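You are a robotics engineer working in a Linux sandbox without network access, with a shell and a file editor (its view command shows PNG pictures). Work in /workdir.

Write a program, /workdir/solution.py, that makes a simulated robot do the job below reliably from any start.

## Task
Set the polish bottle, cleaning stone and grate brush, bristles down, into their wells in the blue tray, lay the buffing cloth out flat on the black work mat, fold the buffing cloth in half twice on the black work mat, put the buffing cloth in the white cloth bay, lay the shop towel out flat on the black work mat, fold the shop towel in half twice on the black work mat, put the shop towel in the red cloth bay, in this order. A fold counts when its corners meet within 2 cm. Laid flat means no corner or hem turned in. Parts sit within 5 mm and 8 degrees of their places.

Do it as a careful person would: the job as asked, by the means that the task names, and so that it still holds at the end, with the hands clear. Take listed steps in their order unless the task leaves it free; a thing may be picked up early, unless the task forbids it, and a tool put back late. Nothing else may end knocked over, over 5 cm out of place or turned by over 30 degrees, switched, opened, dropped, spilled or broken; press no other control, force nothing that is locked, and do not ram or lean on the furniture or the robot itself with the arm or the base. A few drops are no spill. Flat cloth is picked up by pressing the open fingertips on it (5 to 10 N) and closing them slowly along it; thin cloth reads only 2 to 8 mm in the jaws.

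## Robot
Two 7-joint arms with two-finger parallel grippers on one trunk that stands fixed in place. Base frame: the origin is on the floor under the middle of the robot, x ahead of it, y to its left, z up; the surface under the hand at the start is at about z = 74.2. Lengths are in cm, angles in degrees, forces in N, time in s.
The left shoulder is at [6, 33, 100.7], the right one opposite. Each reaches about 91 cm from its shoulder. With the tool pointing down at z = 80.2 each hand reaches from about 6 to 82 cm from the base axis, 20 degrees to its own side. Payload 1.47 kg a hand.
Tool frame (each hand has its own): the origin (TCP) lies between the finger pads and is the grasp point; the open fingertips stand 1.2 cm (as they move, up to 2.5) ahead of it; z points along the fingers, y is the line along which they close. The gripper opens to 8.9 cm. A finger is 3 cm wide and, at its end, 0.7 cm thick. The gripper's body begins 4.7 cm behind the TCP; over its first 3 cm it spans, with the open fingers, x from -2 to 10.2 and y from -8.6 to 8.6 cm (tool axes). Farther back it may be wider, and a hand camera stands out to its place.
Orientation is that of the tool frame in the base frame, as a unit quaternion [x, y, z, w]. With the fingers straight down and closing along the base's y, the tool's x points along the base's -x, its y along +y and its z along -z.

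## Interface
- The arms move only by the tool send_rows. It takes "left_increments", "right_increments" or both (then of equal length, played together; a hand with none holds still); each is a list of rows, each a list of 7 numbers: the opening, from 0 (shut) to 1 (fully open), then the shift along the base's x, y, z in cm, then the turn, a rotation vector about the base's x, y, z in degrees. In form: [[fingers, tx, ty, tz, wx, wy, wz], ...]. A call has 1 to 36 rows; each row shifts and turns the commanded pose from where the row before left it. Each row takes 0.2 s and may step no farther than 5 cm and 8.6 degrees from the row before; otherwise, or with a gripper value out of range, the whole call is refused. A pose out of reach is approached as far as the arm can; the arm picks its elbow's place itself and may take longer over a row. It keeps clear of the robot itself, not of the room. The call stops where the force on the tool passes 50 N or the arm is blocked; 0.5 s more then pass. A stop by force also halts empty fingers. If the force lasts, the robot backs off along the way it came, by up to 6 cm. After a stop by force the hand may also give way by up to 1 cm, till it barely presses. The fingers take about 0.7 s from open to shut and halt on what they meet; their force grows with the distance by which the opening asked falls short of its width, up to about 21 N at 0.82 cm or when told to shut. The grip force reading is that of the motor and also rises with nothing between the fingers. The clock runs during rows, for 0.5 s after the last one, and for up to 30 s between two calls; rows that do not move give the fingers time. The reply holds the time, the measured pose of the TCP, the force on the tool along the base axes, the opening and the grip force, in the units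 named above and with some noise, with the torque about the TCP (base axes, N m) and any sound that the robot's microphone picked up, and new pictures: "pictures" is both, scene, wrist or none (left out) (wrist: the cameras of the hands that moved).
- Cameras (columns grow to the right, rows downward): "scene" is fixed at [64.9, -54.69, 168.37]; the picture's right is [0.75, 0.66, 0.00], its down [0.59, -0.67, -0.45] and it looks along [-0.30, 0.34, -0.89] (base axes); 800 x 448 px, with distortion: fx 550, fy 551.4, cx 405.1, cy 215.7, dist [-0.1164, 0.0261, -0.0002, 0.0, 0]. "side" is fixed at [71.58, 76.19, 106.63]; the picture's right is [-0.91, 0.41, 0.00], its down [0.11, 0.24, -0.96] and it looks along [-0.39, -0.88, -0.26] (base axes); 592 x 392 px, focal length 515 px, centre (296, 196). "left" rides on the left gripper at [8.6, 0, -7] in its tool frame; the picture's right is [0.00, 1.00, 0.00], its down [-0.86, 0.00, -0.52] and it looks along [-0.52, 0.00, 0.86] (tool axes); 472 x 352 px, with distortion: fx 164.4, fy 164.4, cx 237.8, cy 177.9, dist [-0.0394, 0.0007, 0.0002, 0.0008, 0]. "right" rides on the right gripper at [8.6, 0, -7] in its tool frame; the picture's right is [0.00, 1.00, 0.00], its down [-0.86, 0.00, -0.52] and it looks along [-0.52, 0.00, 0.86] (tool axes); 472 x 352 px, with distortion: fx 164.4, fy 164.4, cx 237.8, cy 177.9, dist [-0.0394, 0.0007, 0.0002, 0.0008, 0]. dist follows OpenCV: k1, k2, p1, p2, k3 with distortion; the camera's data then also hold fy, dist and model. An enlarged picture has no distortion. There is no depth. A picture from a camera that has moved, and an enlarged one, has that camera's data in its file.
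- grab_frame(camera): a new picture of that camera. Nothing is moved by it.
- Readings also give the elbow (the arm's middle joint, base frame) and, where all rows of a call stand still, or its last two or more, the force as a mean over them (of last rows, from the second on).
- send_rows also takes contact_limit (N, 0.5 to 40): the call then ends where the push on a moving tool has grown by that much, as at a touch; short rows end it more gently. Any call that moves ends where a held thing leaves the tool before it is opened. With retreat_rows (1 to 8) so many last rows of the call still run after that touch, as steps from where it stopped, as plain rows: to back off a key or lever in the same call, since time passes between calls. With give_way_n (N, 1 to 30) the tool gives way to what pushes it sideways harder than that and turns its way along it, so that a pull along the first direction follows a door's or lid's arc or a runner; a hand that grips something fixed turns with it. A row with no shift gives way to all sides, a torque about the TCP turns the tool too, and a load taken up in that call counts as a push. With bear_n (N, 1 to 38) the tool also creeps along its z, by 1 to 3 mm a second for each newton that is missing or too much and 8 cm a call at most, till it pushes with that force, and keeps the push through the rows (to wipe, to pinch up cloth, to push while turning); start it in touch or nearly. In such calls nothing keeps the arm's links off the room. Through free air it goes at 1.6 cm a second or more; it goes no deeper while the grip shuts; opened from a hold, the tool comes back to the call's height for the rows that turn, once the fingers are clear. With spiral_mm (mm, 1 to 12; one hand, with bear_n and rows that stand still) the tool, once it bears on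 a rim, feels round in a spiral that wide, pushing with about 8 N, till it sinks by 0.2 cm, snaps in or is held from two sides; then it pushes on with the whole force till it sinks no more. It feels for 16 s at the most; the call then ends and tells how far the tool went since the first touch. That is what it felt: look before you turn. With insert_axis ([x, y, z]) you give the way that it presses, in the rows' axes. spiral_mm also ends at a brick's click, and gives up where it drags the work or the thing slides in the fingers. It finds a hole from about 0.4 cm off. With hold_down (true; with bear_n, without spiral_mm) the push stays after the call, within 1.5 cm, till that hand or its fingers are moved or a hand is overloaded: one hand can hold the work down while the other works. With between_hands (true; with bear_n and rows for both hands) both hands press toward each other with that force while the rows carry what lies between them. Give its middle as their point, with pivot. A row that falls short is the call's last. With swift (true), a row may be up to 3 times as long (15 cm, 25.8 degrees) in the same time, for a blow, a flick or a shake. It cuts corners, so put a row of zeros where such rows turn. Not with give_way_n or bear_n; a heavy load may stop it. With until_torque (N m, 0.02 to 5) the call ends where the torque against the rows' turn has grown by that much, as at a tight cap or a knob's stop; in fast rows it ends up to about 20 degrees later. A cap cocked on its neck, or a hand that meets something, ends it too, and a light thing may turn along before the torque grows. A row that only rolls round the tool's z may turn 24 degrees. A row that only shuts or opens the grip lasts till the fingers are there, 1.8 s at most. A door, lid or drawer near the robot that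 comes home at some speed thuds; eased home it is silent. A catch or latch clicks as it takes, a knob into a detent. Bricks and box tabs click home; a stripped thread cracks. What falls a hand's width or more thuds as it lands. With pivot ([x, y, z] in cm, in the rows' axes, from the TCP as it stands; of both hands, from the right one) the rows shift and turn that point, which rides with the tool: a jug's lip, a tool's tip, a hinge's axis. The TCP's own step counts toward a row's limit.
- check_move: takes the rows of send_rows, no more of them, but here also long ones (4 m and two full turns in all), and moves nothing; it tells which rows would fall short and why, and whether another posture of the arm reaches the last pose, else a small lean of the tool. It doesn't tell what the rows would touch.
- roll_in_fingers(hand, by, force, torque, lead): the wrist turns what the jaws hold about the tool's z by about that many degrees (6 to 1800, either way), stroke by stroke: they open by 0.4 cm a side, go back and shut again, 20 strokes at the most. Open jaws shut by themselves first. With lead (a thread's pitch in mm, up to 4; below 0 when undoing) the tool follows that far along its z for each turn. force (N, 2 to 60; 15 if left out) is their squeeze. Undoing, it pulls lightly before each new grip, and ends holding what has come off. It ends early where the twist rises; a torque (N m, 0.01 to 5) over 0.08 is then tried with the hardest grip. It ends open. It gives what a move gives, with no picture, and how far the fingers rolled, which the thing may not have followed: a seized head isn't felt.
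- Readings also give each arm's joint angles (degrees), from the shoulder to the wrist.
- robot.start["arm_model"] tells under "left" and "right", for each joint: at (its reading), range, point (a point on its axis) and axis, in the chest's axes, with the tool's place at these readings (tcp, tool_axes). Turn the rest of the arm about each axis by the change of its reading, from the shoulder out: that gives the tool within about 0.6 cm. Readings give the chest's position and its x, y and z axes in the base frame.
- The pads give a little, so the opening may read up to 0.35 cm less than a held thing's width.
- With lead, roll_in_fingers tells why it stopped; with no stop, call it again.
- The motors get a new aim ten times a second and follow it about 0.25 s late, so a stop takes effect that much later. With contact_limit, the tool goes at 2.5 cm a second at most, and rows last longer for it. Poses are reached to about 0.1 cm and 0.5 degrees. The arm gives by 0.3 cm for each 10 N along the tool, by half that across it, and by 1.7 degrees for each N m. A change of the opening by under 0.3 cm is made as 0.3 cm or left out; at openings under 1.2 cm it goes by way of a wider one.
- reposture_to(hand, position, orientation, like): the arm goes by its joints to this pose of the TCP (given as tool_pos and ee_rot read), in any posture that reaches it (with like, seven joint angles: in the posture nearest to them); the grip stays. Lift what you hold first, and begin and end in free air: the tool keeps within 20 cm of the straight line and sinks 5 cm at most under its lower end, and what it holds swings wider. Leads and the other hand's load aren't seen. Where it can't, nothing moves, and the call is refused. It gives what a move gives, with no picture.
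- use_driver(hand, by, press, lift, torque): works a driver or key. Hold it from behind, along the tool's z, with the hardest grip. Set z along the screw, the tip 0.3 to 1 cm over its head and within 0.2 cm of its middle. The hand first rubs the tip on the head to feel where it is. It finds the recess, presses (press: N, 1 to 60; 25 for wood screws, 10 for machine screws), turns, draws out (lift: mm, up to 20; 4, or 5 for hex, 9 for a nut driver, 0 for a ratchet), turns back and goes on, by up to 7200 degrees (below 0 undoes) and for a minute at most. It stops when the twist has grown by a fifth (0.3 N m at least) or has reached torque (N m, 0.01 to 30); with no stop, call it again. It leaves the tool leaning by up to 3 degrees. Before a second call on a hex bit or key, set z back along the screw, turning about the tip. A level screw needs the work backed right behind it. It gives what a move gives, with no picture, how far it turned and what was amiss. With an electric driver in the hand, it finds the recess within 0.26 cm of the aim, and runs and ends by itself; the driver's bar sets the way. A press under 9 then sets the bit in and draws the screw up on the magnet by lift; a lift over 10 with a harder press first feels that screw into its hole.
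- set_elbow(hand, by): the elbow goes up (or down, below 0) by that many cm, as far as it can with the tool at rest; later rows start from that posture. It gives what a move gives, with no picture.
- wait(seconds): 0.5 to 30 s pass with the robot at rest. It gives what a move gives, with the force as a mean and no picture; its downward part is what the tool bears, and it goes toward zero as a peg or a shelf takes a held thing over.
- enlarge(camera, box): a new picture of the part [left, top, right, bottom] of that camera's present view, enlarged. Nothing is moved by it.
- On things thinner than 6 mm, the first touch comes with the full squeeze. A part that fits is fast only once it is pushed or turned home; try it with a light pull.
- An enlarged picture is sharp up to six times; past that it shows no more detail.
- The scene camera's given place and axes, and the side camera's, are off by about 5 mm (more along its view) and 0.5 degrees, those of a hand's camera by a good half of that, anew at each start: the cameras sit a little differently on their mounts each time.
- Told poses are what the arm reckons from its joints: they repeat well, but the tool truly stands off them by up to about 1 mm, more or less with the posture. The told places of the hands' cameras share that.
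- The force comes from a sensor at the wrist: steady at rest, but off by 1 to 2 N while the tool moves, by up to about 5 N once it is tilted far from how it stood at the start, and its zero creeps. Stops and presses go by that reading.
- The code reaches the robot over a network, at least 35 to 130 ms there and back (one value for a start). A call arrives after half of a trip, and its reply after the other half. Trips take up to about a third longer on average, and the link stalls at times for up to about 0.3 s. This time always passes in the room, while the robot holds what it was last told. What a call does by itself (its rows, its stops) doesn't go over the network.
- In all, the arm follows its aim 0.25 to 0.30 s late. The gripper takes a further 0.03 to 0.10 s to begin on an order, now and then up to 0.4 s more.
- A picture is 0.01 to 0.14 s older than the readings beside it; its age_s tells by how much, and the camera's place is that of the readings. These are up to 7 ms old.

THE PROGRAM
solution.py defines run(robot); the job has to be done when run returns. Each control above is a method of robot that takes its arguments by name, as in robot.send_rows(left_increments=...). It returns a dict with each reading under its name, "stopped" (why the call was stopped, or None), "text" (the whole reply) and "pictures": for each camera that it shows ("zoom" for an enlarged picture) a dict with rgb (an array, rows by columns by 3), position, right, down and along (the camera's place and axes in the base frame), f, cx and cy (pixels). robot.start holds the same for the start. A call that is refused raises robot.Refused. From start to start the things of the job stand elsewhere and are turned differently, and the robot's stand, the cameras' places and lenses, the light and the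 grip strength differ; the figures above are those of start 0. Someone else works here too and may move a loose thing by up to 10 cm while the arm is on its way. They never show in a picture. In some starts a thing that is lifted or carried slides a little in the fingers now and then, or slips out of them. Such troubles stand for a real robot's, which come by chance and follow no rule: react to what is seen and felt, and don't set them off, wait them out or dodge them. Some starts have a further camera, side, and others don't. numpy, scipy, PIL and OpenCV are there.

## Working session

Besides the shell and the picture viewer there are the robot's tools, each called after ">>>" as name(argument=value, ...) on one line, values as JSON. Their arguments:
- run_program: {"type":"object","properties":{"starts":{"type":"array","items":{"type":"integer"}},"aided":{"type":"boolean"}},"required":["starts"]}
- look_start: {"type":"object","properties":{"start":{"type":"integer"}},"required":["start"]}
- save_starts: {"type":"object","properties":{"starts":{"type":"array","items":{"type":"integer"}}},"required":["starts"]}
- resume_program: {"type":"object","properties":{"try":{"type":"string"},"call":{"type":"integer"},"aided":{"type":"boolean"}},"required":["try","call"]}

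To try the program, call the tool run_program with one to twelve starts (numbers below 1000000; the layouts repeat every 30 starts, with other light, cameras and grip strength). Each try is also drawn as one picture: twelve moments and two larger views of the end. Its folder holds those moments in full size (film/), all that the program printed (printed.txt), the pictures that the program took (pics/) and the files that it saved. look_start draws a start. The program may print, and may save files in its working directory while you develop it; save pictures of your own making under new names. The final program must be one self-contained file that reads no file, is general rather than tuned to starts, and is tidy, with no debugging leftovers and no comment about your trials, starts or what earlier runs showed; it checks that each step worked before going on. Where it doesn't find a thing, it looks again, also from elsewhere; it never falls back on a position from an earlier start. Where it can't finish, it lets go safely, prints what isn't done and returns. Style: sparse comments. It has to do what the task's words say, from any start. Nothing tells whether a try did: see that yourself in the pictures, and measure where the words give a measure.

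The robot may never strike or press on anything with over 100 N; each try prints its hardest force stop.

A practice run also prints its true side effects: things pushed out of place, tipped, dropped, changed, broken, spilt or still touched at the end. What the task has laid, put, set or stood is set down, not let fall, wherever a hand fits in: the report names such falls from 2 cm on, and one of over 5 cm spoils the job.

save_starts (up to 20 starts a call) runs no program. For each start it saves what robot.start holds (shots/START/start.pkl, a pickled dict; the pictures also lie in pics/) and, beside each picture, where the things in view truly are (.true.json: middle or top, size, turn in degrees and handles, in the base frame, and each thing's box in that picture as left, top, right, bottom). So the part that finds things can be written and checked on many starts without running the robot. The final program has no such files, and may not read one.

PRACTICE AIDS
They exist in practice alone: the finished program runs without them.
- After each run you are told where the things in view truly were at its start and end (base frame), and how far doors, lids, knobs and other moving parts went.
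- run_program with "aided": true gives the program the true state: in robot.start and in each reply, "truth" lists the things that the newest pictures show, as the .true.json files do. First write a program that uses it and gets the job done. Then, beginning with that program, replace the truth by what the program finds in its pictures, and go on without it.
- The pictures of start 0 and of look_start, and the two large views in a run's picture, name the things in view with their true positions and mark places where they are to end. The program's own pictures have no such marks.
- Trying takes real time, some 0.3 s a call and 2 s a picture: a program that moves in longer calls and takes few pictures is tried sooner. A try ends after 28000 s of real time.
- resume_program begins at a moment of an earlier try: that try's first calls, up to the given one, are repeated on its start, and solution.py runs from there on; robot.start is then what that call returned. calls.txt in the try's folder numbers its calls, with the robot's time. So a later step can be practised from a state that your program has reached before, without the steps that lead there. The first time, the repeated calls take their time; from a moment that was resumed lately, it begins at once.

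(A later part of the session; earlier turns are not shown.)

```bash
cd /workdir; cat src/p6_cloth.py
```

```text
# ---------------------------------------------------------------- handling cloth

INSET = 1.7
# Paths of the hands: distance along the way, height, lean.
TRAIL = ((-12, 101.5, 0), (5.6, 84, 10), (9.6, 79.3, 28), (10.2, 77.1, 35))
FLIP = ((20.8, 83.5, 0), (15.9, 86.5, 0), (9.9, 85, 5), (6, 80.5, 12), (2.3, 78.3, 12))
LIFT_OFF = ((1.5, 81.4, 20), (5, 85.9, 5), (9, 88.9, 0), (10, 93.4, 0), (10, 104, 0))
SLIDE_IN = ((8.5, 100, 15), (11.5, 95, 30), (10.5, 91, 30), (4, 86.5, 30), (-.5, 82.5, 30), (-6.2, 77.8, 30))
TUNE = dict(crimp=1.6, bend=0, skew=.6, inset=0, square=(2.5, 1.4))


class Grip:
    """A pinch at a cloth's edge: the inner finger rests on the cloth, the outer one sweeps the edge toward it."""

    def __init__(self, edge, out, yaw, layers=1, bite=LONG_BITE - .1):
        self.edge, self.out, self.yaw, self.layers, self.bite = edge, out, yaw, layers, bite
        self.widths = np.linspace(bite + 1.3, .7, 10)

    def pose(self, width, lean, inward, height, finger):
        """The station that has the tip of the inner (1) or outer (-1) finger so far inward of the edge, and so high."""
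        _, across, along = tool_axes(self.yaw, -self.out * lean).T
        tip = vec(self.edge - self.out * inward, MAT + height)
        place = tip - along * finger_reach(width) + finger * across * np.sign(across[:2] @ self.out) * width / 2
        return dict(to=place, yaw=self.yaw, lean=-self.out * lean, width=width)

    def station(self, width, above=0):
        """The hand leans just enough for the outer finger to reach the mat beside the cloth."""
        drop, steepest = (.11, 2.5) if self.layers == 1 else (.19, 6)
        return self.pose(width, min(np.degrees(drop / (width + .7)), steepest), self.bite, drop - .1 + above, 1)

    def under(self, inward, width, above=0):
        return self.pose(width, 35, inward, .45 + above, -1)

    def sweep(self):
        stations = [self.station(width) for width in self.widths]
        return [dict(rows=3)] + [dict(by=(b['to'] - a['to']) * (1, 1, 0), lean=b['lean'], width=b['width']) for a, b in zip(stations, stations[1:])]


class Folder(Bench):
    def __init__(self, robot):
        super().__init__(robot)
        self.last_seen = None

    def work_spot(self):
        """Where the middle of a spread cloth is best: on the mat, in easy reach, and away from the bottle."""
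        x, y = self.mat.place[:2]
        return vec(np.clip(47, x - 1, x + 1.6), y + 1)

    def see(self, cloth, views, around):
        low = np.maximum(around - 26, self.mat.place[:2] - (23, 50))
        high = np.minimum(around + 26, self.mat.place[:2] + (40, 59))
        return find_sheet(cloth, views, Grid(low, high, .15), MAT + .1)

    def look_over(self, around, height):
        x, y = np.clip(around[0], 40, 56), around[1]
        if y > self.mat.place[1] + 12:
            self.make_way('left')
            goals = {'left': (vec(x, y, height + 8), 270)}
        elif y < self.mat.place[1] - 20:
            goals = {'right': (vec(max(around[0], 34), y + 6, height), -270)}
        else:
            y = max(y, self.mat.place[1] - 8)
            goals = {'left': (vec(x, y + 12, height), 270), 'right': (vec(x, y - 12, height), -90)}
        self.fly(goals, 92 if len(goals) == 1 else 90)
        return [self.look(hand) for hand in goals]

    def inspect(self, cloth):
        """The cloth's whole outline, sought first where it was last known to be."""
        mat = self.mat.place[:2]
        for around in (self.last_seen, mat + (0, 34), mat, mat + (14, 36), mat + (0, 18), mat - (0, 15)):
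            views = []
            for height in (94, 97, 100):
                views = views + self.look_over(around, height)
                sheet = self.see(cloth, views, around)
                if not sheet:
                    break
                around = self.last_seen = sheet.centre
                if sheet.is_whole:
                    return sheet
        raise Trouble(f'the {cloth.name} is not to be found')

    def aim(self, cloth, sheet, grips_on):
        """Hovers over the grips that grips_on names for an outline, and returns them as seen from there."""
        grips = grips_on(sheet)
        self.fly({h: (vec(g.station(4)['to'][:2], 86), g.yaw) for h, g in grips.items()}, 86)
        closer = self.see(cloth, sheet.views + [self.look(h) for h in grips], sheet.centre)
        if not closer or max(norm(grips[h].edge - g.edge) for h, g in grips_on(closer).items()) > 1.5:
            raise Trouble('the cloth is not where it was')
        return grips_on(closer)

    def pinch(self, grips):
        self.move({h: [g.station(g.widths[0], above) for above in (4, .8)] for h, g in grips.items()})
        self.move({h: [dict(g.station(g.widths[0], .25), rows=2), dict(rows=1)] for h, g in grips.items()})
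        self.move({h: g.sweep() for h, g in grips.items()}, bear_n=6, may_empty=True)
        self.move({h: [dict(by=-.22 * self.axes(h)[:, 2], rows=2)] for h in grips}, may_empty=True)
        self.shut(list(grips))

    def shut(self, hands):
        """Shuts the jaws hard: on soft cloth they may halt early, and then need a new run at it."""
        loose = hands
        for again in range(4):
            if again:
                self.move({h: [dict(width=self.opening(h) + .4)] for h in loose}, may_empty=True)
            self.move({h: [dict(width=0)] for h in loose}, may_empty=True)
            loose = [h for h in loose if self.now[h + '_gripper_force'] < 11]
            if not loose:
                break
        self.check_pinch(hands)

    def check_pinch(self, hands):
        if any(self.opening(h) < .08 or self.width[h] > 0 for h in hands):
            raise Trouble('the cloth is not in the fingers')

    def corner_grip(self, sheet, side, end, yaw):
        """The grip on that side of the outline, at its first (0) or second (1) corner."""
        out = sheet.outs[side]
        place = sheet.corners[(side + end) % 4] + leftward(out) * INSET * (1 - 2 * end)
        return Grip(sheet.edge(place, out), out, yaw + wrap(bearing(out) + 90 - yaw, 180))

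    def far_grips(self, sheet):
        return {'right': self.corner_grip(sheet, 1, 0, -90), 'left': self.corner_grip(sheet, 1, 1, 270)}

    def tighten(self, most):
        """Draws the hem between the hands straight, and returns half their distance."""
        along = unit(self.place('left') - self.place('right'))
        self.move({h: [dict(by=SIDE[h] * along * most / 2, rows=int(most / .25))] for h in HANDS}, contact_limit=2)
        pull = (self.force('right') - self.force('left')) @ along / 2
        self.move({h: [dict(by=-SIDE[h] * along * np.clip((pull - .5) * .04, 0, .3), rows=2)] for h in HANDS})
        self.check_pinch(HANDS)
        return norm(self.place('left') - self.place('right')) / 2

    def carry_hem(self, half, stations, **options):
        """Moves the hem between the hands through stations of its middle, its outward bearing, and a lean along that."""
        paths = {h: [] for h in HANDS}
        for middle, angle, lean in stations:
            for h, yaw in zip(HANDS, (270, -90)):
                place = middle + vec(leftward(toward(angle)), 0) * SIDE[h] * half
                paths[h].append(dict(to=place, yaw=yaw + angle, lean=toward(angle) * lean + reaching_lean(h, place) * (place[2] > 85)))
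        self.move(paths, **options)
        self.check_pinch(HANDS)

    def press_drag(self, strokes, shift=None, layers=1):
        """Shut fingers come down on the cloth along their stations, press on it, and draw it along."""
        touch = MAT + finger_reach(0) - .1 + .1 * layers
        paths = {h: [dict(to=vec(xy, touch + up), yaw=yaw, lean=(0, 0), width=0, rows=2) for xy, up in way] for h, (way, yaw) in strokes.items()}
        self.move({h: [dict(path[0], z=80)] + path for h, path in paths.items()}, may_empty=True)
        self.move({h: [dict(rows=2)] + ([dict(by=vec(shift[h], 0), rows=int(2 * norm(shift[h])) + 1)] if shift else []) for h in strokes}, bear_n=3, may_empty=True)
        self.move({h: [dict(by=.6 * UP, rows=2), dict(z=80)] for h in strokes}, may_empty=True)

    def slip_off(self, hands):
        self.move({h: [dict(width=1.8, rows=2), dict(by=-3 * self.axes(h)[:, 2], rows=2), dict(z=82, lean=(0, 0))] for h in hands}, may_empty=True)

    def shortfall(self, sheet):
        return -spare_reach('right', self.far_grips(sheet)['right'].station(4)['to'])

    def fetch(self, sheet):
        """Draws the far hem toward the right hand's reach with a left fingertip, which must not cross the mat's edge."""
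        self.make_way('left')
        need, (x, y) = self.shortfall(sheet) + 1.5, self.mat.place[:2]
        spot = sheet.edge(sheet.corners[[NEAR_LEFT, NEAR_RIGHT]].mean(0), sheet.outs[3]) - sheet.outs[3] * 1.1
        shift = vec(max(max(29, x - 20) - spot[0], -need / .6 - CLOTH + sheet.sides[0]), min(y + 19 - sheet.rim[:, 1].min(), 0))
        if shift[0] > -3:
            spot = sheet.corners[FAR_RIGHT] - 2.2 * (sheet.outs[0] + sheet.outs[1])
            aside = np.clip(sheet.corners[FAR_RIGHT][1] - y - 17.5, 0, need / .75)
            shift = -vec(np.clip((need - aside * .75) / .6, 0, max(sheet.sides[0] - 21, 1)), aside)
        self.fly({'left': (vec(spot, 86), 270)}, 86)
        self.press_drag({'left': ([(spot, 0)], 270)}, {'left': shift})
        self.last_seen = sheet.centre + shift * .8

    def spread(self, cloth, sheet):
        """Lifts the cloth by its far corners till it hangs free, and lays it out trailing."""
        self.pinch(self.aim(cloth, sheet, self.far_grips))
        self.move({h: [dict(by=vec(-sheet.outs[1], 3))] for h in HANDS}, step=2)
        half = self.tighten(3)
        spot = self.last_seen = self.work_spot()
        middle, angle = (self.place('left') + self.place('right')) / 2, bearing(self.place('left') - self.place('right')) - 90
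        self.carry_hem(half, [(vec(max(middle[0] - 10, 36), middle[1] - 2, 104), angle, 0), (vec(max(spot[0] - 17, 27.5), spot[1], 104), 0, 0)], step=3)
        self.carry_hem(half, [(vec(spot + (x, 0), z), 0, lean) for x, z, lean in TRAIL], step=2)
        self.slip_off(HANDS)

    def iron(self, sheet):
        """Presses out the arch that the pinch leaves along the far hem, and takes up the slack at the near corners."""
        out = sheet.outs[1]
        for marks in ((.065, .66), (.34, .935)):
            edges = [sheet.edge(sheet.corners[FAR_RIGHT] + leftward(out) * mark * sheet.sides[1], out) for mark in marks]
            self.press_drag({h: ([(edge - out * inward, up) for inward, up in ((.7, 1.6), (1.2, .7), (1.5, .15))], yaw + bearing(out))
                             for h, yaw, edge in zip(('right', 'left'), (-90, 270), edges)})
        spots = {h: sheet.corners[k] - 2 * (sheet.outs[k] + sheet.outs[k - 1]) for h, k in (('right', NEAR_RIGHT), ('left', NEAR_LEFT))}
        self.press_drag({h: ([(spots[h], .15)], self.yaw(h)) for h in HANDS}, {h: -1.6 * out + .4 * SIDE[h] * leftward(out) for h in HANDS})

    def crimp(self, sheet):
        """Leaves a slight ridge by the near right corner, so that this layer will later rise in the pinch with the one above."""
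        grip = self.corner_grip(sheet, 0, 0, 0)
        wide, narrow = (grip.pose(width, 0, LONG_BITE, .1, 1) for width in (2.8, 2.8 - TUNE['crimp']))
        self.fly({'right': (wide['to'] + 5 * UP, grip.yaw)}, 86)
        self.go('right', grip.pose(2.8, 0, LONG_BITE, .8, 1), dict(wide, rows=3))
        self.go('right', dict(rows=3), dict(by=(narrow['to'] - wide['to']) * (1, 1, 0), width=narrow['width'], rows=5), bear_n=6, may_empty=True)
        HOOK(self, 'crimping')
        self.go('right', dict(by=1.5 * UP, width=1.8, rows=2), dict(z=84), may_empty=True)
        HOOK(self, 'crimped')

    def smooth_off(self, ahead, strokes):
        """Lets a turned-over edge go, strokes it open with the trailing fingers by these lengths, and presses it down to these heights."""
        paths = {}
        for h, (length, height) in strokes.items():
            low = MAT + finger_reach(2.4) + height
            paths[h] = [dict(by=vec(ahead * .8, 0), width=2.4, rows=2),
                        dict(by=vec(ahead * (length - 2.2), 0), z=low + 1, lean=self.lean(h) - ahead * (self.lean(h) @ ahead), rows=3),
                        dict(by=vec(ahead * 1.2, 0), z=low + .4, rows=3), dict(by=vec(ahead * .2, 0), z=low, rows=3), dict(rows=2),
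                        dict(by=vec(ahead * .3, 1), rows=2), dict(z=82)]
        self.move(paths, may_empty=True)

    def first_fold(self, cloth, sheet):
        """Far corners onto near corners."""
        if cloth.bites[0] == LONG_BITE:
            self.crimp(sheet)
        self.pinch(self.aim(cloth, sheet, self.far_grips))
        self.move({h: [dict(by=vec(-sheet.outs[1] * 1.5, 3))] for h in HANDS}, step=2)
        half = self.tighten(1.5)
        out = sheet.outs[3]
        goal = sheet.corners[[NEAR_LEFT, NEAR_RIGHT]].mean(0) - out * TUNE['skew'] / 2
        self.last_seen = goal - out * CLOTH / 4
        self.carry_hem(half, [(vec(goal - out * s, z), bearing(-out) + TUNE['skew'] * 2.35, lean) for s, z, lean in FLIP], step=2)
        self.smooth_off(out, {h: (3.5, .15) for h in HANDS})

    def first_misses(self, flat, sheet):
        """By how much the turned-over corners miss the lower ones: told by the crease, and sideways by the outline."""
        out, misses = flat.outs[3], {}
        right, left = ((sheet.corners[k] - flat.corners[k]) @ leftward(-out) for k in (NEAR_RIGHT, NEAR_LEFT))
        for h, upper, lower, loop in (('right', FAR_RIGHT, NEAR_RIGHT, .4), ('left', FAR_LEFT, NEAR_LEFT, 1.1)):
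            beyond = (sheet.mirror(flat.corners[upper], 1) - flat.corners[lower]) @ out - loop
            misses[h] = out * beyond + leftward(-out) * (max(left - .2, 0) + min(right + .2, 0))
        return misses

    def true_up(self, flat, misses):
        """Draws the upper layer into place: by its hem where it falls short, near the crease where it overshoots."""
        out, spots = flat.outs[3], {}
        for h, k in (('right', NEAR_RIGHT), ('left', NEAR_LEFT)):
            spots[h] = flat.corners[k] + misses[h] - out * (9.5 if misses[h] @ out > 0 else 3.5) + leftward(out) * SIDE[h] * 3.5
        yaws = {'left': 270, 'right': -90}
        self.fly({h: (vec(spots[h], 84), yaws[h]) for h in HANDS}, 86)
        self.press_drag({h: ([(spots[h], 1), (spots[h], .3)], yaws[h]) for h in HANDS}, {h: -m - unit(m) * min(norm(m) / 2, .6) for h, m in misses.items()}, 2)

    def second_fold(self, cloth, sheet, flat, bite):
        """Right end onto left end. The hands lean apart, to have room so close together."""
        start, goal = (flat.corners[k] if norm(flat.corners[k] - sheet.corners[k]) < 1.6 else sheet.corners[k] for k in (NEAR_RIGHT, NEAR_LEFT))
        out, far = sheet.outs[0], leftward(sheet.outs[0])
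        self.pinch(self.aim(cloth, sheet, lambda s: {'right': Grip(s.edge(start + far * INSET, out), out, bearing(far), 2, bite)}))
        HOOK(self, 'right')
        inset = (self.place('right')[:2] - start) @ far
        if TUNE['bend'] and bite == LONG_BITE:
            here = self.place('right'); tips = here + self.axes('right')[:, 2] * finger_reach(0)
            self.go('right', dict(to=tips + .6 * UP - tool_axes(0, out * TUNE['bend'])[:, 2] * finger_reach(0), lean=out * TUNE['bend']), dict(rows=3), dict(to=here + .3 * UP, lean=(0, 0)))
        self.go('right', dict(by=vec(-far * .65, 0), z=77.3, lean=far * 15, rows=3))
        place = sheet.corners[FAR_RIGHT] - far * 1.8
        self.pinch(self.aim(cloth, sheet, lambda s: {'left': Grip(s.edge(place, out), out, bearing(far) + 180, 2, LONG_BITE)}))
        HOOK(self, 'left')
        leans, bites = {'left': -14, 'right': 12}, {'left': LONG_BITE, 'right': bite}
        taken = {h: dict(to=self.place(h) + .3 * UP, lean=self.lean(h)) for h in HANDS}
        self.move({h: [dict(by=vec(-out + far * (.6 if h == 'left' else .1), 3), lean=far * leans[h])] for h in HANDS}, step=2)
        paths, ahead = {}, sheet.outs[2]
        for h in HANDS:
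            across = -leftward(ahead)
            line = goal + across * (inset + TUNE['inset'] + (self.place(h) - self.place('right'))[:2] @ far)
            paths[h] = [dict(to=vec(line - ahead * (s + (LONG_BITE - bites[h]) * (s - CLOTH / 2) / 11), z), yaw=bearing(across) + 180 * (h == 'left'),
                             lean=across * leans[h] - ahead * lean) for s, z, lean in FLIP]
        self.move({h: path[:1] for h, path in paths.items()}, step=2)
        if self.shows(cloth, [start + far * a - out * b for a in (.6, 1.4, 2.2, 3) for b in (.6, 1.4, 2.2, 3, 3.8)]):
            self.move({h: [taken[h]] for h in HANDS}, step=2)
            raise Trouble('the lower layer stayed behind')
        self.last_seen = sheet.centre + ahead * CLOTH / 4
        self.move({h: path[1:] for h, path in paths.items()}, step=2)
        self.check_pinch(HANDS)
        HOOK(self, 'land')
        self.smooth_off(ahead, {'left': (3.9, 1.2), 'right': (bite + .5, .45)})
        self.move({h: [dict(by=vec(-far * leans[h] / 3, 4), lean=(0, 0))] for h in HANDS})

    def shows(self, cloth, spots):
        """Whether the right hand's camera sees the cloth on some of these spots of the mat."""
        view = self.look('right')
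        uv, seen = view.project(layers((spots, MAT + .1)))
        share = colour(cloth.tint, view.sample(uv[None]))[0] * seen
        log('RESULT   behind', share.sum(), seen.sum())
        return share.sum() > 3

    def scoop(self, grip):
        """One finger slides under the edge, the other closes on it from above."""
        self.go('right', grip.under(-1, 4.5, 5), grip.under(-.8, 4.5, .6), dict(grip.under(-.6, 4.5), rows=3), dict(grip.under(1.5, 4.5), rows=6), dict(rows=1),
                *[grip.under(inward, width) for inward, width in np.linspace((1.5, 4.5), (1.8, 1.3), 9)], dict(rows=1), may_empty=True)
        self.go('right', dict(grip.under(1.8, .4), width=0), may_empty=True)
        if self.now['right_gripper_force'] < 11:
            self.shut(['right'])
        self.check_pinch(['right'])

    def put_away(self, cloth, sheet):
        """Lifts the packet by its last crease, and draws it in over the bay's outer wall so that it lies down in one piece."""
        self.park('left')
        out, side = sheet.outs[0], np.sign(cloth.bay[0])
        place = sheet.corners[NEAR_LEFT] + leftward(out) * 6.5 + out * 13
        self.scoop(self.aim(cloth, sheet, lambda s: {'right': Grip(s.edge(place, out), out, bearing(out) - 90 * side)})['right'])
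        HOOK(self, 'scooped')
        here = self.place('right')[:2]
        self.go('right', *[dict(to=vec(here - out * back, z), lean=-out * lean) for back, z, lean in LIFT_OFF], step=2)
        bay, outward = self.in_tray(cloth.bay)[:2], self.tray.axes[:2, 0] * side
        self.go('right', dict(to=vec(max(bay[0], 40), bay[1] + 4, 104), yaw=bearing(self.tray.axes[:, 0]) - 270), step=3)
        self.last_seen = bay
        self.go('right', *[dict(to=vec(bay + outward * s, z), lean=outward * lean) for s, z, lean in SLIDE_IN], step=1.5)
        self.check_pinch(['right'])
        self.go('right', dict(by=vec(-outward * .4, .3), width=2.4, rows=2), dict(by=vec(-outward, 2), rows=3), dict(by=3 * UP), dict(z=92, lean=(0, 0)), may_empty=True)

    def square_up(self, cloth, sheet, shift):
        """Draws the top layer, which the jaws have set back, onto the corner of the bottom one."""
        outward, hem = self.tray.axes[:2, :2].T * np.sign(cloth.bay[0])
        corner = sheet.corners[(sheet.corners @ (outward + hem)).argmax()]
        spot = corner - outward * (shift[0] + 2) - hem * (shift[1] + 2.3)
        yaw = bearing(self.tray.axes[:, 0]) - 270
        self.fly({'right': (vec(spot, 90), yaw)}, 90)
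        self.press_drag({'right': ([(spot, 1.2), (spot, .3)], yaw)}, {'right': outward * shift[0] + hem * shift[1]}, 4)

    def lay_down(self):
        """Lowers whatever cloth the hands hold onto the mat, and lifts them clear."""
        holding = [h for h in HANDS if self.width[h] < .1 and self.opening(h) > .08]
        try:
            if holding and min(self.place(h)[2] for h in holding) > 81:
                shift = self.work_spot() - np.mean([self.place(h)[:2] for h in holding], 0)
                if norm(shift) > 20:
                    self.move({h: [dict(z=104, lean=(0, 0)), dict(by=vec(shift - (6, 0), 0))] for h in holding}, step=3)
                    shift = vec(12, 0)
                self.move({h: [dict(by=vec(shift * .8, 0), z=78.5)] for h in holding}, step=2)
                self.last_seen = self.work_spot()
            low = [h for h in HANDS if self.place(h)[2] < 82]
            if low:
                self.slip_off(low)
        except Trouble as trouble:
            print(f'While letting go: {trouble}')
            self.back_off()

    def overhang(self, sheet, pose, size):
        return (np.abs((sheet.rim - pose.place[:2]) @ pose.axes[:2, :2]) - size / 2).max()

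    def pack(self, cloth):
        """Takes the cloth from wherever it lies into its bay; each step is chosen by the outline that the last one left."""
        self.last_seen = self.mat.place[:2] + cloth.bay * (1.4, 0) + (3, 36)
        bay = Pose(self.in_tray(cloth.bay), self.tray.axes)
        flat, tries = None, Counter()
        while sum(tries.values()) < 24:
            try:
                sheet = self.inspect(cloth)
                on_mat = self.overhang(sheet, self.mat, 2 * MAT_RIM[0]) < .5 and self.shortfall(sheet) < 0
                if norm(sheet.centre - bay.place[:2]) < 8:
                    step = 'squared' if tries['square up'] else 'square up'
                elif on_mat and flat and sheet.measures(CLOTH / 2 + .5, CLOTH / 2 + .3, 2.5):
                    step = 'put away'
                elif on_mat and flat and sheet.measures(CLOTH / 2 + .3, CLOTH + .2, 2.5):
                    misses = self.first_misses(flat, sheet)
                    log('RESULT   misses', misses)
                    step = 'true up' if max(map(norm, misses.values())) > 1.3 and tries['true up'] < 3 else 'second fold'
                elif on_mat and sheet.measures(CLOTH, CLOTH, .75) and sheet.area > 712:
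                    step, flat = 'first fold', sheet
                elif on_mat and sheet.measures(CLOTH, CLOTH, 3.2) and tries['iron'] < 2 * tries['spread']:
                    step = 'iron'
                else:
                    step = 'fetch' if self.shortfall(sheet) > -.7 else 'spread'
                tries[step] += 1
                STEP(self, cloth, step, sheet)
                if step == 'squared':
                    return
                elif step == 'square up':
                    self.square_up(cloth, sheet, TUNE['square'])
                elif step == 'put away':
                    self.put_away(cloth, sheet)
                elif step == 'true up':
                    self.true_up(flat, misses)
                elif step == 'second fold':
                    self.second_fold(cloth, sheet, flat, cloth.bites[(tries[step] - 1) % 2])
                elif step == 'first fold':
                    self.first_fold(cloth, sheet)
                elif step == 'iron':
                    self.iron(sheet)
                elif step == 'fetch':
                    self.fetch(sheet)
                else:
                    self.spread(cloth, sheet)
            except Trouble as trouble:
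                print(f'{cloth.name}: {trouble}')
                tries['trouble'] += 1
                self.lay_down()
        raise Trouble(f'the {cloth.name} is not folded in its bay')
```

```bash
cd /workdir; cat dev/r5.py; cat dev/mk.sh; cat dev/res.sh; cat dev/ms.sh; cat dev/zz.sh; cat dev/lg.sh
```

```text
trace(Folder, 'crimp', 'true_up', 'square_up', 'lay_down', 'iron')
CL = [0]; LAST = ['']
def HOOK(b, what):
    if what.startswith('crimp'):
        zoom(b, 'right', (170, 130, 302, 230)); tr(b); log('RESULT   hook', what, true(CL[0])[1], TRUTH[CL[0].name]['top_z']); return
    if what == 'right': zoom(b, 'right', (170, 130, 302, 230))
    log('RESULT   hook', what, 'op', b.opening('right'), b.opening('left'), 'gf', b.now['right_gripper_force'])
NAMES = {'iron': 'spread', 'first fold': 'flat', 'second fold': 'fold1', 'true up': 'skew', 'put away': 'fold2', 'square up': 'bay', 'squared': 'square'}
def STEP(b, cloth, step, s):
    CL[0] = cloth; what = NAMES.get(step, 'to' + step); c = true(cloth); d = c[1:] - c[0]; J = lambda a: str(np.round(a, 1).tolist()).replace(' ', '')
    D = np.linalg.norm(c[:, None] - c, axis=-1); H = np.linalg.norm((c[:, None] - c)[..., :2], axis=-1)
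    if what in ('fold2', 'bay', 'square'): line = f'c0 {J(c[0])} rel {J(d)} max {D.max():.1f} xy {H.max():.1f}'
    elif what in ('fold1', 'skew'): line = f'{J(c[2] - c[1])} {J(c[3] - c[0])} max {max(D[1, 2], D[0, 3]):.1f}'
    else: line = f"open {TRUTH[cloth.name]['lies_open']} top {TRUTH[cloth.name]['top_z']} {J(c)}"
    log('RESULT', cloth.tint, what, '#%d' % CALLS[0], line); log('RESULT   seen', f'area {s.area:.0f} sides {s.sides.round(1)} gaps {s.gaps.round(1)}'); state(b)
    if what == 'square': zoom(b, 'right', (120, 20, 352, 192))
def run(robot):
    b = Folder(Spy(robot)); BENCH[0] = b; MOST[0] = 8
    v = int(abs(robot.start['right_tool_pos'][0] * 100 + robot.start['left_tool_pos'][1] * 100)) % len(VARIANTS); TUNE.update(VARIANTS[v]); log('RESULT variant', VARIANTS[v])
    try:
        views = b.survey()
        for part in PARTS: b.stow(part, views)
        b.park('right'); b.calibrate_left(); state(b)
        for cloth in CLOTHS: b.pack(cloth)
    except Exception: print(traceback.format_exc()[-100:]); log(traceback.format_exc())
VARIANTS = [dict(bend=0), dict(bend=40)]
cd /workdir; cat src/p[0-8]*.py dev/dbg.py "$@" > solution.py; python3 -m py_compile solution.py; rm -rf __pycache__
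# usage: res.sh runnumber [pattern] -> stage results of each start
for d in /workdir/runs/$1_*; do echo "== $(basename $d)"; grep -h "^RESULT\|^PRINT\|Trouble:\|Error" $d/log.txt | grep "${2:-.}" | sed -E 's/^RESULT //; s/ +/ /g; s/\[ /[/; s/open //; s/top //; s/yellow/Y/; s/green/G/' | cut -c1-170; done
# usage: ms.sh "runs" body.py -> solution.py that resumes with the state whose hands stand where the robot's do
cd /workdir; python3 dev/states.py $1 > /tmp/S.py
cat >> /tmp/S.py <<'F'
class Flat: pass
def run(robot):
    at = vec(robot.start['left_tool_pos'], robot.start['right_tool_pos']); S = min(STATES, key=lambda s: norm(vec(s['at']) - at))
    b = restore(robot, S); log('RESTORED', S['stage'], norm(vec(S['at']) - at)); flat = Flat(); flat.corners = np.array(S['flat'] or [])
    if S['seen']: b.last_seen = np.mean(S['seen'], 0)
    try: body(b, CLOTHS[S['cloth']], flat)
    except Exception: print(traceback.format_exc()[-100:]); log(traceback.format_exc())
F
sh dev/mk.sh /tmp/S.py $2
# usage: zz.sh cols width runs... -> sheet of the enlarged pictures of these runs
cd /workdir; c=$1; w=$2; shift; shift; python3 dev/pk.py $c $w $(for r in "$@"; do for d in runs/${r}_*; do grep -E "#[0-9]+ zoom" $d/log.txt | sed -E 's/ *#([0-9]+).*/\1/' | xargs -r printf "$d/v%03d.pkl "; done; done)
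# usage: lg.sh run [from-pattern] -> the cloth part of a log, shortened
awk -v p="${2:-STATE}" '$0 ~ p {f=1} f' /workdir/runs/$1/log.txt | grep -v "^  File\|^    [a-z~^]\|^Traceback" | sed -E 's/ ey [-0-9]+ j7 [-0-9]+ J\[[^]]*\]//g; s/^STATE ([0-9]+).*/STATE \1/; s/ send / /; s/ +/ /g; s/\[ /[/g; s/, /,/g' | cut -c1-${3:-210}
```

```bash
cd /workdir; cat src/p0_head.py src/p3_body.py src/p5_sheets.py dev/dbg.py
```

```text
"""Packs the grill care kit: three parts into their wells, two cloths folded twice into their bays."""
from collections import Counter

import cv2
import numpy as np
from scipy.spatial.transform import Rotation

HANDS = ('left', 'right')
TABLE, MAT, STRIP, WELL_FLOOR, TRAY_TOP = 74.0, 74.2, 76.35, 74.4, 77.0
UP = np.array([0., 0., 1.])


class Trouble(Exception):
    """A step could not be done."""


def vec(*v):
    return np.hstack(v).astype(float)


def norm(v):
    return float(np.linalg.norm(v))


def unit(v):
    return np.asarray(v, float) / max(norm(v), 1e-9)


def bearing(v):
    return float(np.degrees(np.arctan2(v[1], v[0])))


def toward(angle):
    return vec(np.cos(np.radians(angle)), np.sin(np.radians(angle)))


def turn(*rotvec):
    return Rotation.from_rotvec(vec(*rotvec), degrees=True).as_matrix()


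def wrap(angle, period=360):
    return (angle + period / 2) % period - period / 2


# ---------------------------------------------------------------- the arms

SHOULDER = {'left': vec(6, 33), 'right': vec(6, -33)}
SIDE = {'left': 1, 'right': -1}
FULL_WIDTH = 8.9
FINGERS_DOWN = np.diag([-1., 1., -1.])


def tool_axes(yaw, lean=(0, 0)):
    """Yaw 0 has the camera toward the robot; lean is the level vector, in degrees, along which the fingers point."""
    return turn(lean[1], -lean[0], 0) @ turn(0, 0, yaw) @ FINGERS_DOWN


def finger_reach(width):
    """How far the fingertips stand ahead of the TCP."""
    return np.sqrt(5.4 ** 2 - (max(width - 1.9, 0) / 2) ** 2) - 2.88


def spare_reach(hand, place):
    """How much farther the upright tool could go from its shoulder."""
    return np.sqrt(72.3 ** 2 - max(place[2] - 77, 0) ** 2) - norm(place[:2] - SHOULDER[hand])


def reaching_lean(hand, place):
    return unit(place[:2] - SHOULDER[hand]) * np.clip((1 - spare_reach(hand, place)) / .38, 0, 35)


def wrist_yaw(hand, place, yaw, period=360, near=None):
    """The yaw, among those that differ by the period, that the wrist reaches best."""
    middle = bearing(place[:2] - SHOULDER[hand]) + SIDE[hand] * 172
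    options = [yaw + k * period for k in range(-12, 13)]
    allowed = [a for a in options if abs(a - middle) < 168] or [min(options, key=lambda a: abs(a - middle))]
    return min(allowed, key=lambda a: abs(a - (middle if near is None else near)))


class Body:
    def __init__(self, robot):
        self.robot, self.now = robot, robot.start
        self.width = {h: self.opening(h) if self.opening(h) > 5 else 0 for h in HANDS}
        self.mounts = {h: Mount() for h in HANDS}

    def place(self, hand):
        return vec(self.now[hand + '_tool_pos'])

    def axes(self, hand):
        return Rotation.from_quat(self.now[hand + '_ee_rot']).as_matrix()

    def opening(self, hand):
        return self.now[hand + '_opening']

    def force(self, hand):
        return vec(self.now[hand + '_ft_force'])

    def lean(self, hand):
        z = self.axes(hand)[:, 2]
        return unit(z[:2]) * np.degrees(np.arctan2(norm(z[:2]), -z[2]))

    def yaw(self, hand):
        lean = self.lean(hand)
        yaw = bearing(-turn(-lean[1], lean[0], 0) @ self.axes(hand)[:, 0])
        wound = bearing(self.place(hand)[:2] - SHOULDER[hand]) + SIDE[hand] * (171 + self.now[hand + '_joint angles'][6])
        return wound + wrap(yaw - wound)

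    def call(self, control, **arguments):
        try:
            self.now = getattr(self.robot, control)(**arguments)
        except self.robot.Refused as refusal:
            raise Trouble(f'{control} was refused: {refusal}')
        return self.now

    def look(self, hand):
        picture = self.robot.grab_frame(camera=hand)['pictures'][hand]
        return View(picture, self.mounts[hand], self.opening(hand))

    def plan(self, paths, step, spin):
        """Rows for each hand's stations, which may give: to, by, z, yaw, lean, width and the least number of rows."""
        at = {h: dict(to=self.place(h), yaw=self.yaw(h), lean=self.lean(h), width=self.width[h]) for h in paths}
        rows = {h: [] for h in paths}
        for index in range(max(map(len, paths.values()))):
            goal, count = {}, 1
            for h, path in paths.items():
                station = path[index] if index < len(path) else {}
                g = goal[h] = {key: station.get(key, value) for key, value in at[h].items()}
                g['to'], g['lean'] = vec(g['to']) + station.get('by', 0), vec(g['lean'])
                g['to'][2] = station.get('z', g['to'][2])
                swing = abs(g['yaw'] - at[h]['yaw']) + norm(g['lean'] - at[h]['lean'])
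                count = max(count, station.get('rows', 1), int(np.ceil(max(norm(g['to'] - at[h]['to']) / step, swing / spin) - .02)))
            for h, g in goal.items():
                poses = [{key: value + (g[key] - value) * k / count for key, value in at[h].items()} for k in range(count + 1)]
                for a, b in zip(poses, poses[1:]):
                    twist = Rotation.from_matrix(tool_axes(b['yaw'], b['lean']) @ tool_axes(a['yaw'], a['lean']).T)
                    rows[h].append(vec(np.clip(b['width'] / FULL_WIDTH, 0, 1), b['to'] - a['to'], twist.as_rotvec(degrees=True)).tolist())
            at = goal
        return rows, at

    def move(self, paths, step=4.5, spin=8.2, may_empty=False, **options):
        """Moves the hands together; tells whether a touch ended it, and raises Trouble for any other early end."""
        rows, goal = self.plan(paths, step, spin)
        for first in range(0, max(map(len, rows.values())), 36):
            self.call('send_rows', **{h + '_increments': r[first:first + 36] for h, r in rows.items()}, **options)
            self.width.update({h: r[first:first + 36][-1][0] * FULL_WIDTH for h, r in rows.items()})
            stop = self.now['stopped']
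            if stop and 'as much as was asked' in stop:
                return True
            if stop and may_empty and 'left the tool' in stop:
                return False
            if stop:
                raise Trouble(stop)
        free = slice(2) if 'bear_n' in options else slice(3)
        if any(norm((self.place(h) - g['to'])[free]) > 1.2 for h, g in goal.items()):
            raise Trouble('a hand fell short of its place')
        return False

    def go(self, hand, *stations, **options):
        return self.move({hand: stations}, **options)

    def can(self, paths):
        rows = self.plan(paths, 60, 45)[0]
        try:
            return 'every row is in reach' in self.robot.check_move(**{h + '_increments': r for h, r in rows.items()})['text']
        except self.robot.Refused:
            return False

    def raise_elbow(self, hand):
        """Brings the arm back into the upright plane through its hand: clear of the walls and of its joints' ends."""
        joints = self.now[hand + '_joint angles']
        if abs(joints[2]) > 35 or abs(joints[4]) > 15:
            like = [bearing(self.place(hand)[:2] - SHOULDER[hand]), joints[1] * np.cos(np.radians(joints[2])), 0, joints[3], 0, *joints[5:]]
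            try:
                self.call('reposture_to', hand=hand, position=self.place(hand).tolist(), orientation=self.now[hand + '_ee_rot'], like=like)
            except Trouble as trouble:
                log('REPOSTURE', trouble)

    def fly(self, goals, height=92):
        """Takes empty hands, over everything on the table, to their goals: a place and a yaw each."""
        paths = {}
        for h, (place, yaw) in goals.items():
            here, there = self.place(h), vec(place[:2], max(place[2], height))
            rise = vec(here[:2], max(here[2], height))
            paths[h] = [dict(to=rise, lean=reaching_lean(h, rise)), dict(to=there, yaw=yaw, lean=reaching_lean(h, there))]
            if place[2] < height:
                paths[h].append(dict(to=place, lean=reaching_lean(h, place)))
        if all(self.place(h)[2] > height - .5 for h in goals):
            paths = {h: path[1:] for h, path in paths.items()}
        self.move(paths)
        for h in goals:
            self.raise_elbow(h)




# ---------------------------------------------------------------- cloths as seen

CLOTH = 27.8
NEAR_RIGHT, FAR_RIGHT, FAR_LEFT, NEAR_LEFT = range(4)
LONG_BITE, SHORT_BITE = 3.4, 1.7


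class Cloth:
    """Two layers are pinched with a long bite where the edge lies flat, with a short one where it curls up."""

    def __init__(self, name, tint, bay, bites):
        self.name, self.tint, self.bay, self.bites = name, tint, bay, bites


CLOTHS = (Cloth('buffing cloth', 'yellow', WHITE_BAY, (LONG_BITE, SHORT_BITE)), Cloth('shop towel', 'green', RED_BAY, (SHORT_BITE, LONG_BITE)))


def leftward(v):
    return vec(-v[1], v[0])


class Sheet:
    """A cloth's outline from above. Side k runs counter-clockwise from corner k to the next."""

    def __init__(self, rim, views, is_whole):
        self.rim, self.views, self.is_whole = rim, views, is_whole
        self.area = cv2.contourArea(np.float32(rim))
        box = cv2.boxPoints(cv2.minAreaRect(np.float32(rim)))
        self.centre = vec(box.mean(0))
        tips = sorted(box, key=lambda p: (bearing(p - self.centre) + 180) % 360)
        for k in list(range(4)) * 3:
            tips[k] = rim[(rim @ leftward(tips[k - 1] - tips[(k + 1) % 4])).argmax()]
        self.tips = np.roll(tips, -np.argmin(np.sum(tips, 1)), 0)
        self.outs = np.array([-leftward(unit(self.tips[(k + 1) % 4] - self.tips[k])) for k in range(4)])
        self.corners = np.array([self.full_corner(k) for k in range(4)])
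        self.sides = np.linalg.norm(np.roll(self.corners, -1, 0) - self.corners, axis=1)
        self.gaps = np.array([np.linalg.norm(rim - corner, axis=1).min() for corner in self.corners])

    def full_corner(self, k):
        """Where the corner would be if none of it were turned in."""
        near, outs = self.rim[np.linalg.norm(self.rim - self.tips[k], axis=1) < 5], self.outs[[k - 1, k]]
        return np.linalg.lstsq(outs, (near @ outs.T).max(0), rcond=.05)[0]

    def edge(self, place, out):
        """The outermost point of the cloth in front of a finger at this place."""
        ahead = self.rim[np.abs((self.rim - place) @ leftward(out)) < 1.2]
        return place + out * ((ahead - place) @ out).max() if len(ahead) else place

    def mirror(self, point, side):
        """Where a point comes to lie when it is folded over a crease along this side."""
        out, first, second = self.outs[side], self.corners[side], self.corners[(side + 1) % 4]
        marks = np.array([self.edge(place, out) - first for place in np.linspace(first, second, 13)[2:-2]])
        slope, offset = np.polyfit(marks @ leftward(out), marks @ out, 1)
        normal = unit(out - leftward(out) * slope)
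        return point - 2 * normal * ((point - first - out * offset) @ normal)

    def measures(self, depth, width, play):
        """Whether it is a rectangle so deep, away from the robot, and so wide."""
        return np.abs(self.sides - (depth, width, depth, width)).max() < play and self.gaps.max() < play + .3


def find_sheet(cloth, views, grid, z):
    shown, weights = np.zeros(grid.shape), np.zeros(grid.shape)
    for view in views:
        rgb, seen = view.plan(grid, z)
        weight = seen / (((grid.xy - view.place[:2]) ** 2).sum(-1) + (view.place[2] - z) ** 2) ** 3
        shown, weights = shown + weight * colour(cloth.tint, rgb), weights + weight
    mask = cv2.morphologyEx(np.uint8(shown > .6 * weights), cv2.MORPH_CLOSE, np.ones((5, 5)))
    contours = cv2.findContours(mask, cv2.RETR_EXTERNAL, cv2.CHAIN_APPROX_NONE)[0]
    rim = max(contours, key=cv2.contourArea, default=None)
    if rim is None or cv2.contourArea(rim) * grid.cell ** 2 < 20:
        return None
    columns, rows = rim[:, 0].T
    is_whole = cv2.erode(np.uint8(weights > 0), np.ones((5, 5)))[rows, columns].all()
    return Sheet(grid.xy[rows, columns], views, is_whole)
import pickle, time, traceback
np.set_printoptions(precision=2, suppress=True, linewidth=200)
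_print = print
LOG = open('log.txt', 'w', buffering=1)
TRUTH = {}
CALLS = [0]
def log(*a): _print(*a, file=LOG)
SAID = []
def print(*a):
    log('PRINT', *a); SAID.append(1)
    if len(SAID) < 4: _print(*[str(x)[:110] for x in a])
    if len(SAID) > MOST[0]: raise SystemExit
MOST = [6]
def short(x):
    if isinstance(x, Pose): return f'<{x.place} {bearing(x.axes[:, 0]):.0f}>'
    if isinstance(x, (list, tuple)): return '(' + ' '.join(short(v) for v in x[:5]) + ')'
    if isinstance(x, dict): return '{' + ' '.join(f'{k}:{short(v)}' for k, v in x.items()) + '}'
    if isinstance(x, float): return f'{x:.2f}'
    if isinstance(x, np.ndarray): return str(x).replace('\n', '') if x.size < 13 else f'arr{x.shape}'
    if isinstance(x, Sheet): return f'[area {x.area:.0f} corners {x.corners.round(1).tolist()} sides {x.sides} gaps {x.gaps}]'
    if isinstance(x, Grip): return f'[{x.edge} yaw {x.yaw:.0f}]'
    if callable(x): return ''
    if hasattr(x, 'name'): return x.name
    if isinstance(x, (View, Model, Grid, Mount)) or hasattr(x, 'robot'): return ''
    return str(x)
class Spy:
    def __init__(s, robot): s._r = robot; s.start = robot.start; s.Refused = robot.Refused; s.last = robot.start; s.note(robot.start)
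    def note(s, r):
        if 'left_tool_pos' in r: s.last = r
        for t in r.get('truth') or []: TRUTH[t['name']] = t
    def __getattr__(s, name):
        def f(**k):
            CALLS[0] += 1; r = getattr(s._r, name)(**k); s.note(r)
            if name in ('send_rows', 'set_elbow', 'reposture_to'):
                hs = [h for h in HANDS if h + '_increments' in k or k.get('hand') == h]
                odd = [l[:200] for l in r['text'].split('\n') if any(w in l for w in ('out of reach', 'leant', 'sound', 'heard', 'spiral', 'felt'))]
                log(f'   #{CALLS[0]} t{r["time_s"]}', name[:4], {a: b for a, b in k.items() if 'incr' not in a} or '', *[f'{h[0]} {vec(r[h + "_tool_pos"])} F{r[h + "_ft_force"]} op {r[h + "_opening"]} gf {r[h + "_gripper_force"]} ey {r[h + "_elbow"][1]:.0f} j7 {r[h + "_joint angles"][6]:.0f} J{np.round(r[h + "_joint angles"][:5]).astype(int).tolist()}' for h in hs], (r['stopped'] or '')[15:75], *odd)
            elif name == 'check_move': log(f'   #{CALLS[0]} check', r['text'][:200].replace('\n', ' '))
            elif name in ('grab_frame', 'enlarge'):
                p = list(r['pictures'].values())[0]; cam = k['camera']
                pickle.dump(dict(p, truth=r.get('truth'), hand=cam, offset=BENCH[0].mounts[cam].offset if cam in HANDS else None, white=BENCH[0].mounts[cam].white if cam in HANDS else None, pose={a: b for a, b in s.last.items() if a not in ('pictures', 'truth', 'arm_model')}), open(f'v{CALLS[0]:03d}.pkl', 'wb'))
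                log(f'   #{CALLS[0]} {"look" if name == "grab_frame" else "zoom"} {cam}')
                for t in r.get('truth') or []:
                    if 'own_corners' in t and t['name'] == WATCH[0]:
                        c = np.array(t['own_corners']); D = lambda *p: vec([np.linalg.norm(c[i] - c[j]) for i, j in p]).round(1)
                        line = f"      true {str(c.round(1).tolist()).replace(' ', '')} d {D((0, 1), (1, 2), (2, 3), (3, 0), (0, 2), (1, 3))} open {t['lies_open']} top {t['top_z']}"
                        if line != getattr(s, 'line', 0): log(line)
                        s.line = line
                    elif t['name'] == WATCH[0]: log('      true', t['centre'], 'yaw', t['yaw'], 'tilt', t['tilt'])
            return r
        return f
BENCH = [None]; WATCH = [None]
def traced(owner, name):
    g = getattr(owner, name) if owner else globals()[name]
    def f(*a, **k):
        if owner:
            BENCH[0] = a[0]
            for x in a[1:2]:
                if hasattr(x, 'name'): WATCH[0] = x.name
            log(name, short(a[1:]))
        out = g(*a, **k)
        if out is not None: log(' ->', name, short(out))
        return out
    setattr(owner, name, f) if owner else globals().__setitem__(name, f)
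def trace(owner, *names):
    for n in names:
        if owner is None or hasattr(owner, n): traced(owner, n)
trace(Bench, 'survey', 'calibrate_right', 'candidates', 'approach', 'locate', 'insert', 'is_seated', 'back_off', 'stow', 'rearrange', 'shift', 'refit_tray', 'free_spot', 'calibrate_left')
trace(None, 'fit')
trace(Folder, 'inspect', 'aim', 'pinch', 'tighten', 'fetch', 'spread', 'first_fold', 'second_fold', 'put_away', 'smooth', 'lay_out', 'pack', 'unfold', 'adjust', 'drop_cloth')
def state(b): log('STATE', CALLS[0], repr(dict(tray=(b.tray.place.tolist(), bearing(b.tray.axes[:, 0])), mat=(b.mat.place.tolist(), bearing(b.mat.axes[:, 0])), mounts={h: (m.offset.tolist(), m.white.tolist()) for h, m in b.mounts.items()})))
def restore(robot, S):
    b = Folder(Spy(robot)); BENCH[0] = b; b.seated = list(PARTS)
    b.tray, b.mat = (Pose(S[k][0], turn(0, 0, S[k][1])) for k in ('tray', 'mat'))
    for h, (o, w) in S['mounts'].items(): b.mounts[h].offset, b.mounts[h].white = vec(o), np.float32(w)
    b.last_seen = b.work_spot(); state(b); return b
def zoom(b, h, box=(100, 60, 372, 260)): b.robot.enlarge(camera=h, box=list(box))
CAMS = {}
def peek(b, X, rad=9, cam='side'):
    if cam not in CAMS: CAMS[cam] = b.robot.grab_frame(camera=cam)['pictures'][cam]
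    p = CAMS[cam]; H, W = p['rgb'].shape[:2]
    d = vec(X) - p['position']; z = d @ p['along']; u = p['cx'] + p['f'] * (d @ p['right']) / z; v = p['cy'] + p['f'] * (d @ p['down']) / z; w = p['f'] * rad / z
    b.robot.enlarge(camera=cam, box=[int(max(0, u - w)), int(max(0, v - w * .6)), int(min(W, u + w)), int(min(H, v + w * .6))])
def true(cloth): return np.array(TRUTH[cloth.name]['own_corners'])
def tr(b, tag='', h='right'): log('TAG', tag); b.robot.grab_frame(camera=h)
def pats(b, ways, layers, hover=2.5):
    touch = MAT + finger_reach(0) + .1 * layers - .05
    b.move({h: [dict(z=max(b.place(h)[2], 82), width=0), dict(to=vec(w[0][0][0], 82), yaw=w[0][1], lean=(0, 0))] for h, w in ways.items()})
    b.move({h: [s for pts, yaw in w for s in [dict(to=vec(pts[0], touch + hover), yaw=yaw, rows=2)] + [dict(to=vec(p, touch + (.35 if k < len(pts) - 1 else 0)), rows=4) for k, p in enumerate(pts)] + [dict(rows=2), dict(z=touch + hover, rows=2)]] + [dict(z=84)] for h, w in ways.items()}, may_empty=True)
def tag(b, cloth, what):
    c = true(cloth); t = TRUTH[cloth.name]; D = lambda *p: vec([np.linalg.norm(c[i] - c[j]) for i, j in p]).round(1)
    log('RESULT', cloth.tint, what, '#%d' % CALLS[0], 'open', t['lies_open'], 'top', t['top_z'], str(c.round(1).tolist()).replace(' ', ''), D((0, 1), (1, 2), (2, 3), (3, 0), (0, 2), (1, 3)))
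def rel(b, cloth, what, axis=None):
    tr(b); c = true(cloth); d = c[1:] - c[0]; P = np.linalg.norm(c[:, None] - c, axis=-1).max(); H = np.linalg.norm((c[:, None] - c)[..., :2], axis=-1).max()
    log('RESULT', cloth.tint, what, '#%d' % CALLS[0], 'hand', b.place('right').round(1), 'op', b.opening('right'), 'c0', c[0].round(1), 'rel', str(d.round(1).tolist()).replace(' ', ''), f'max {P:.1f} xy {H:.1f}')
def HOOK(b, what): pass
```

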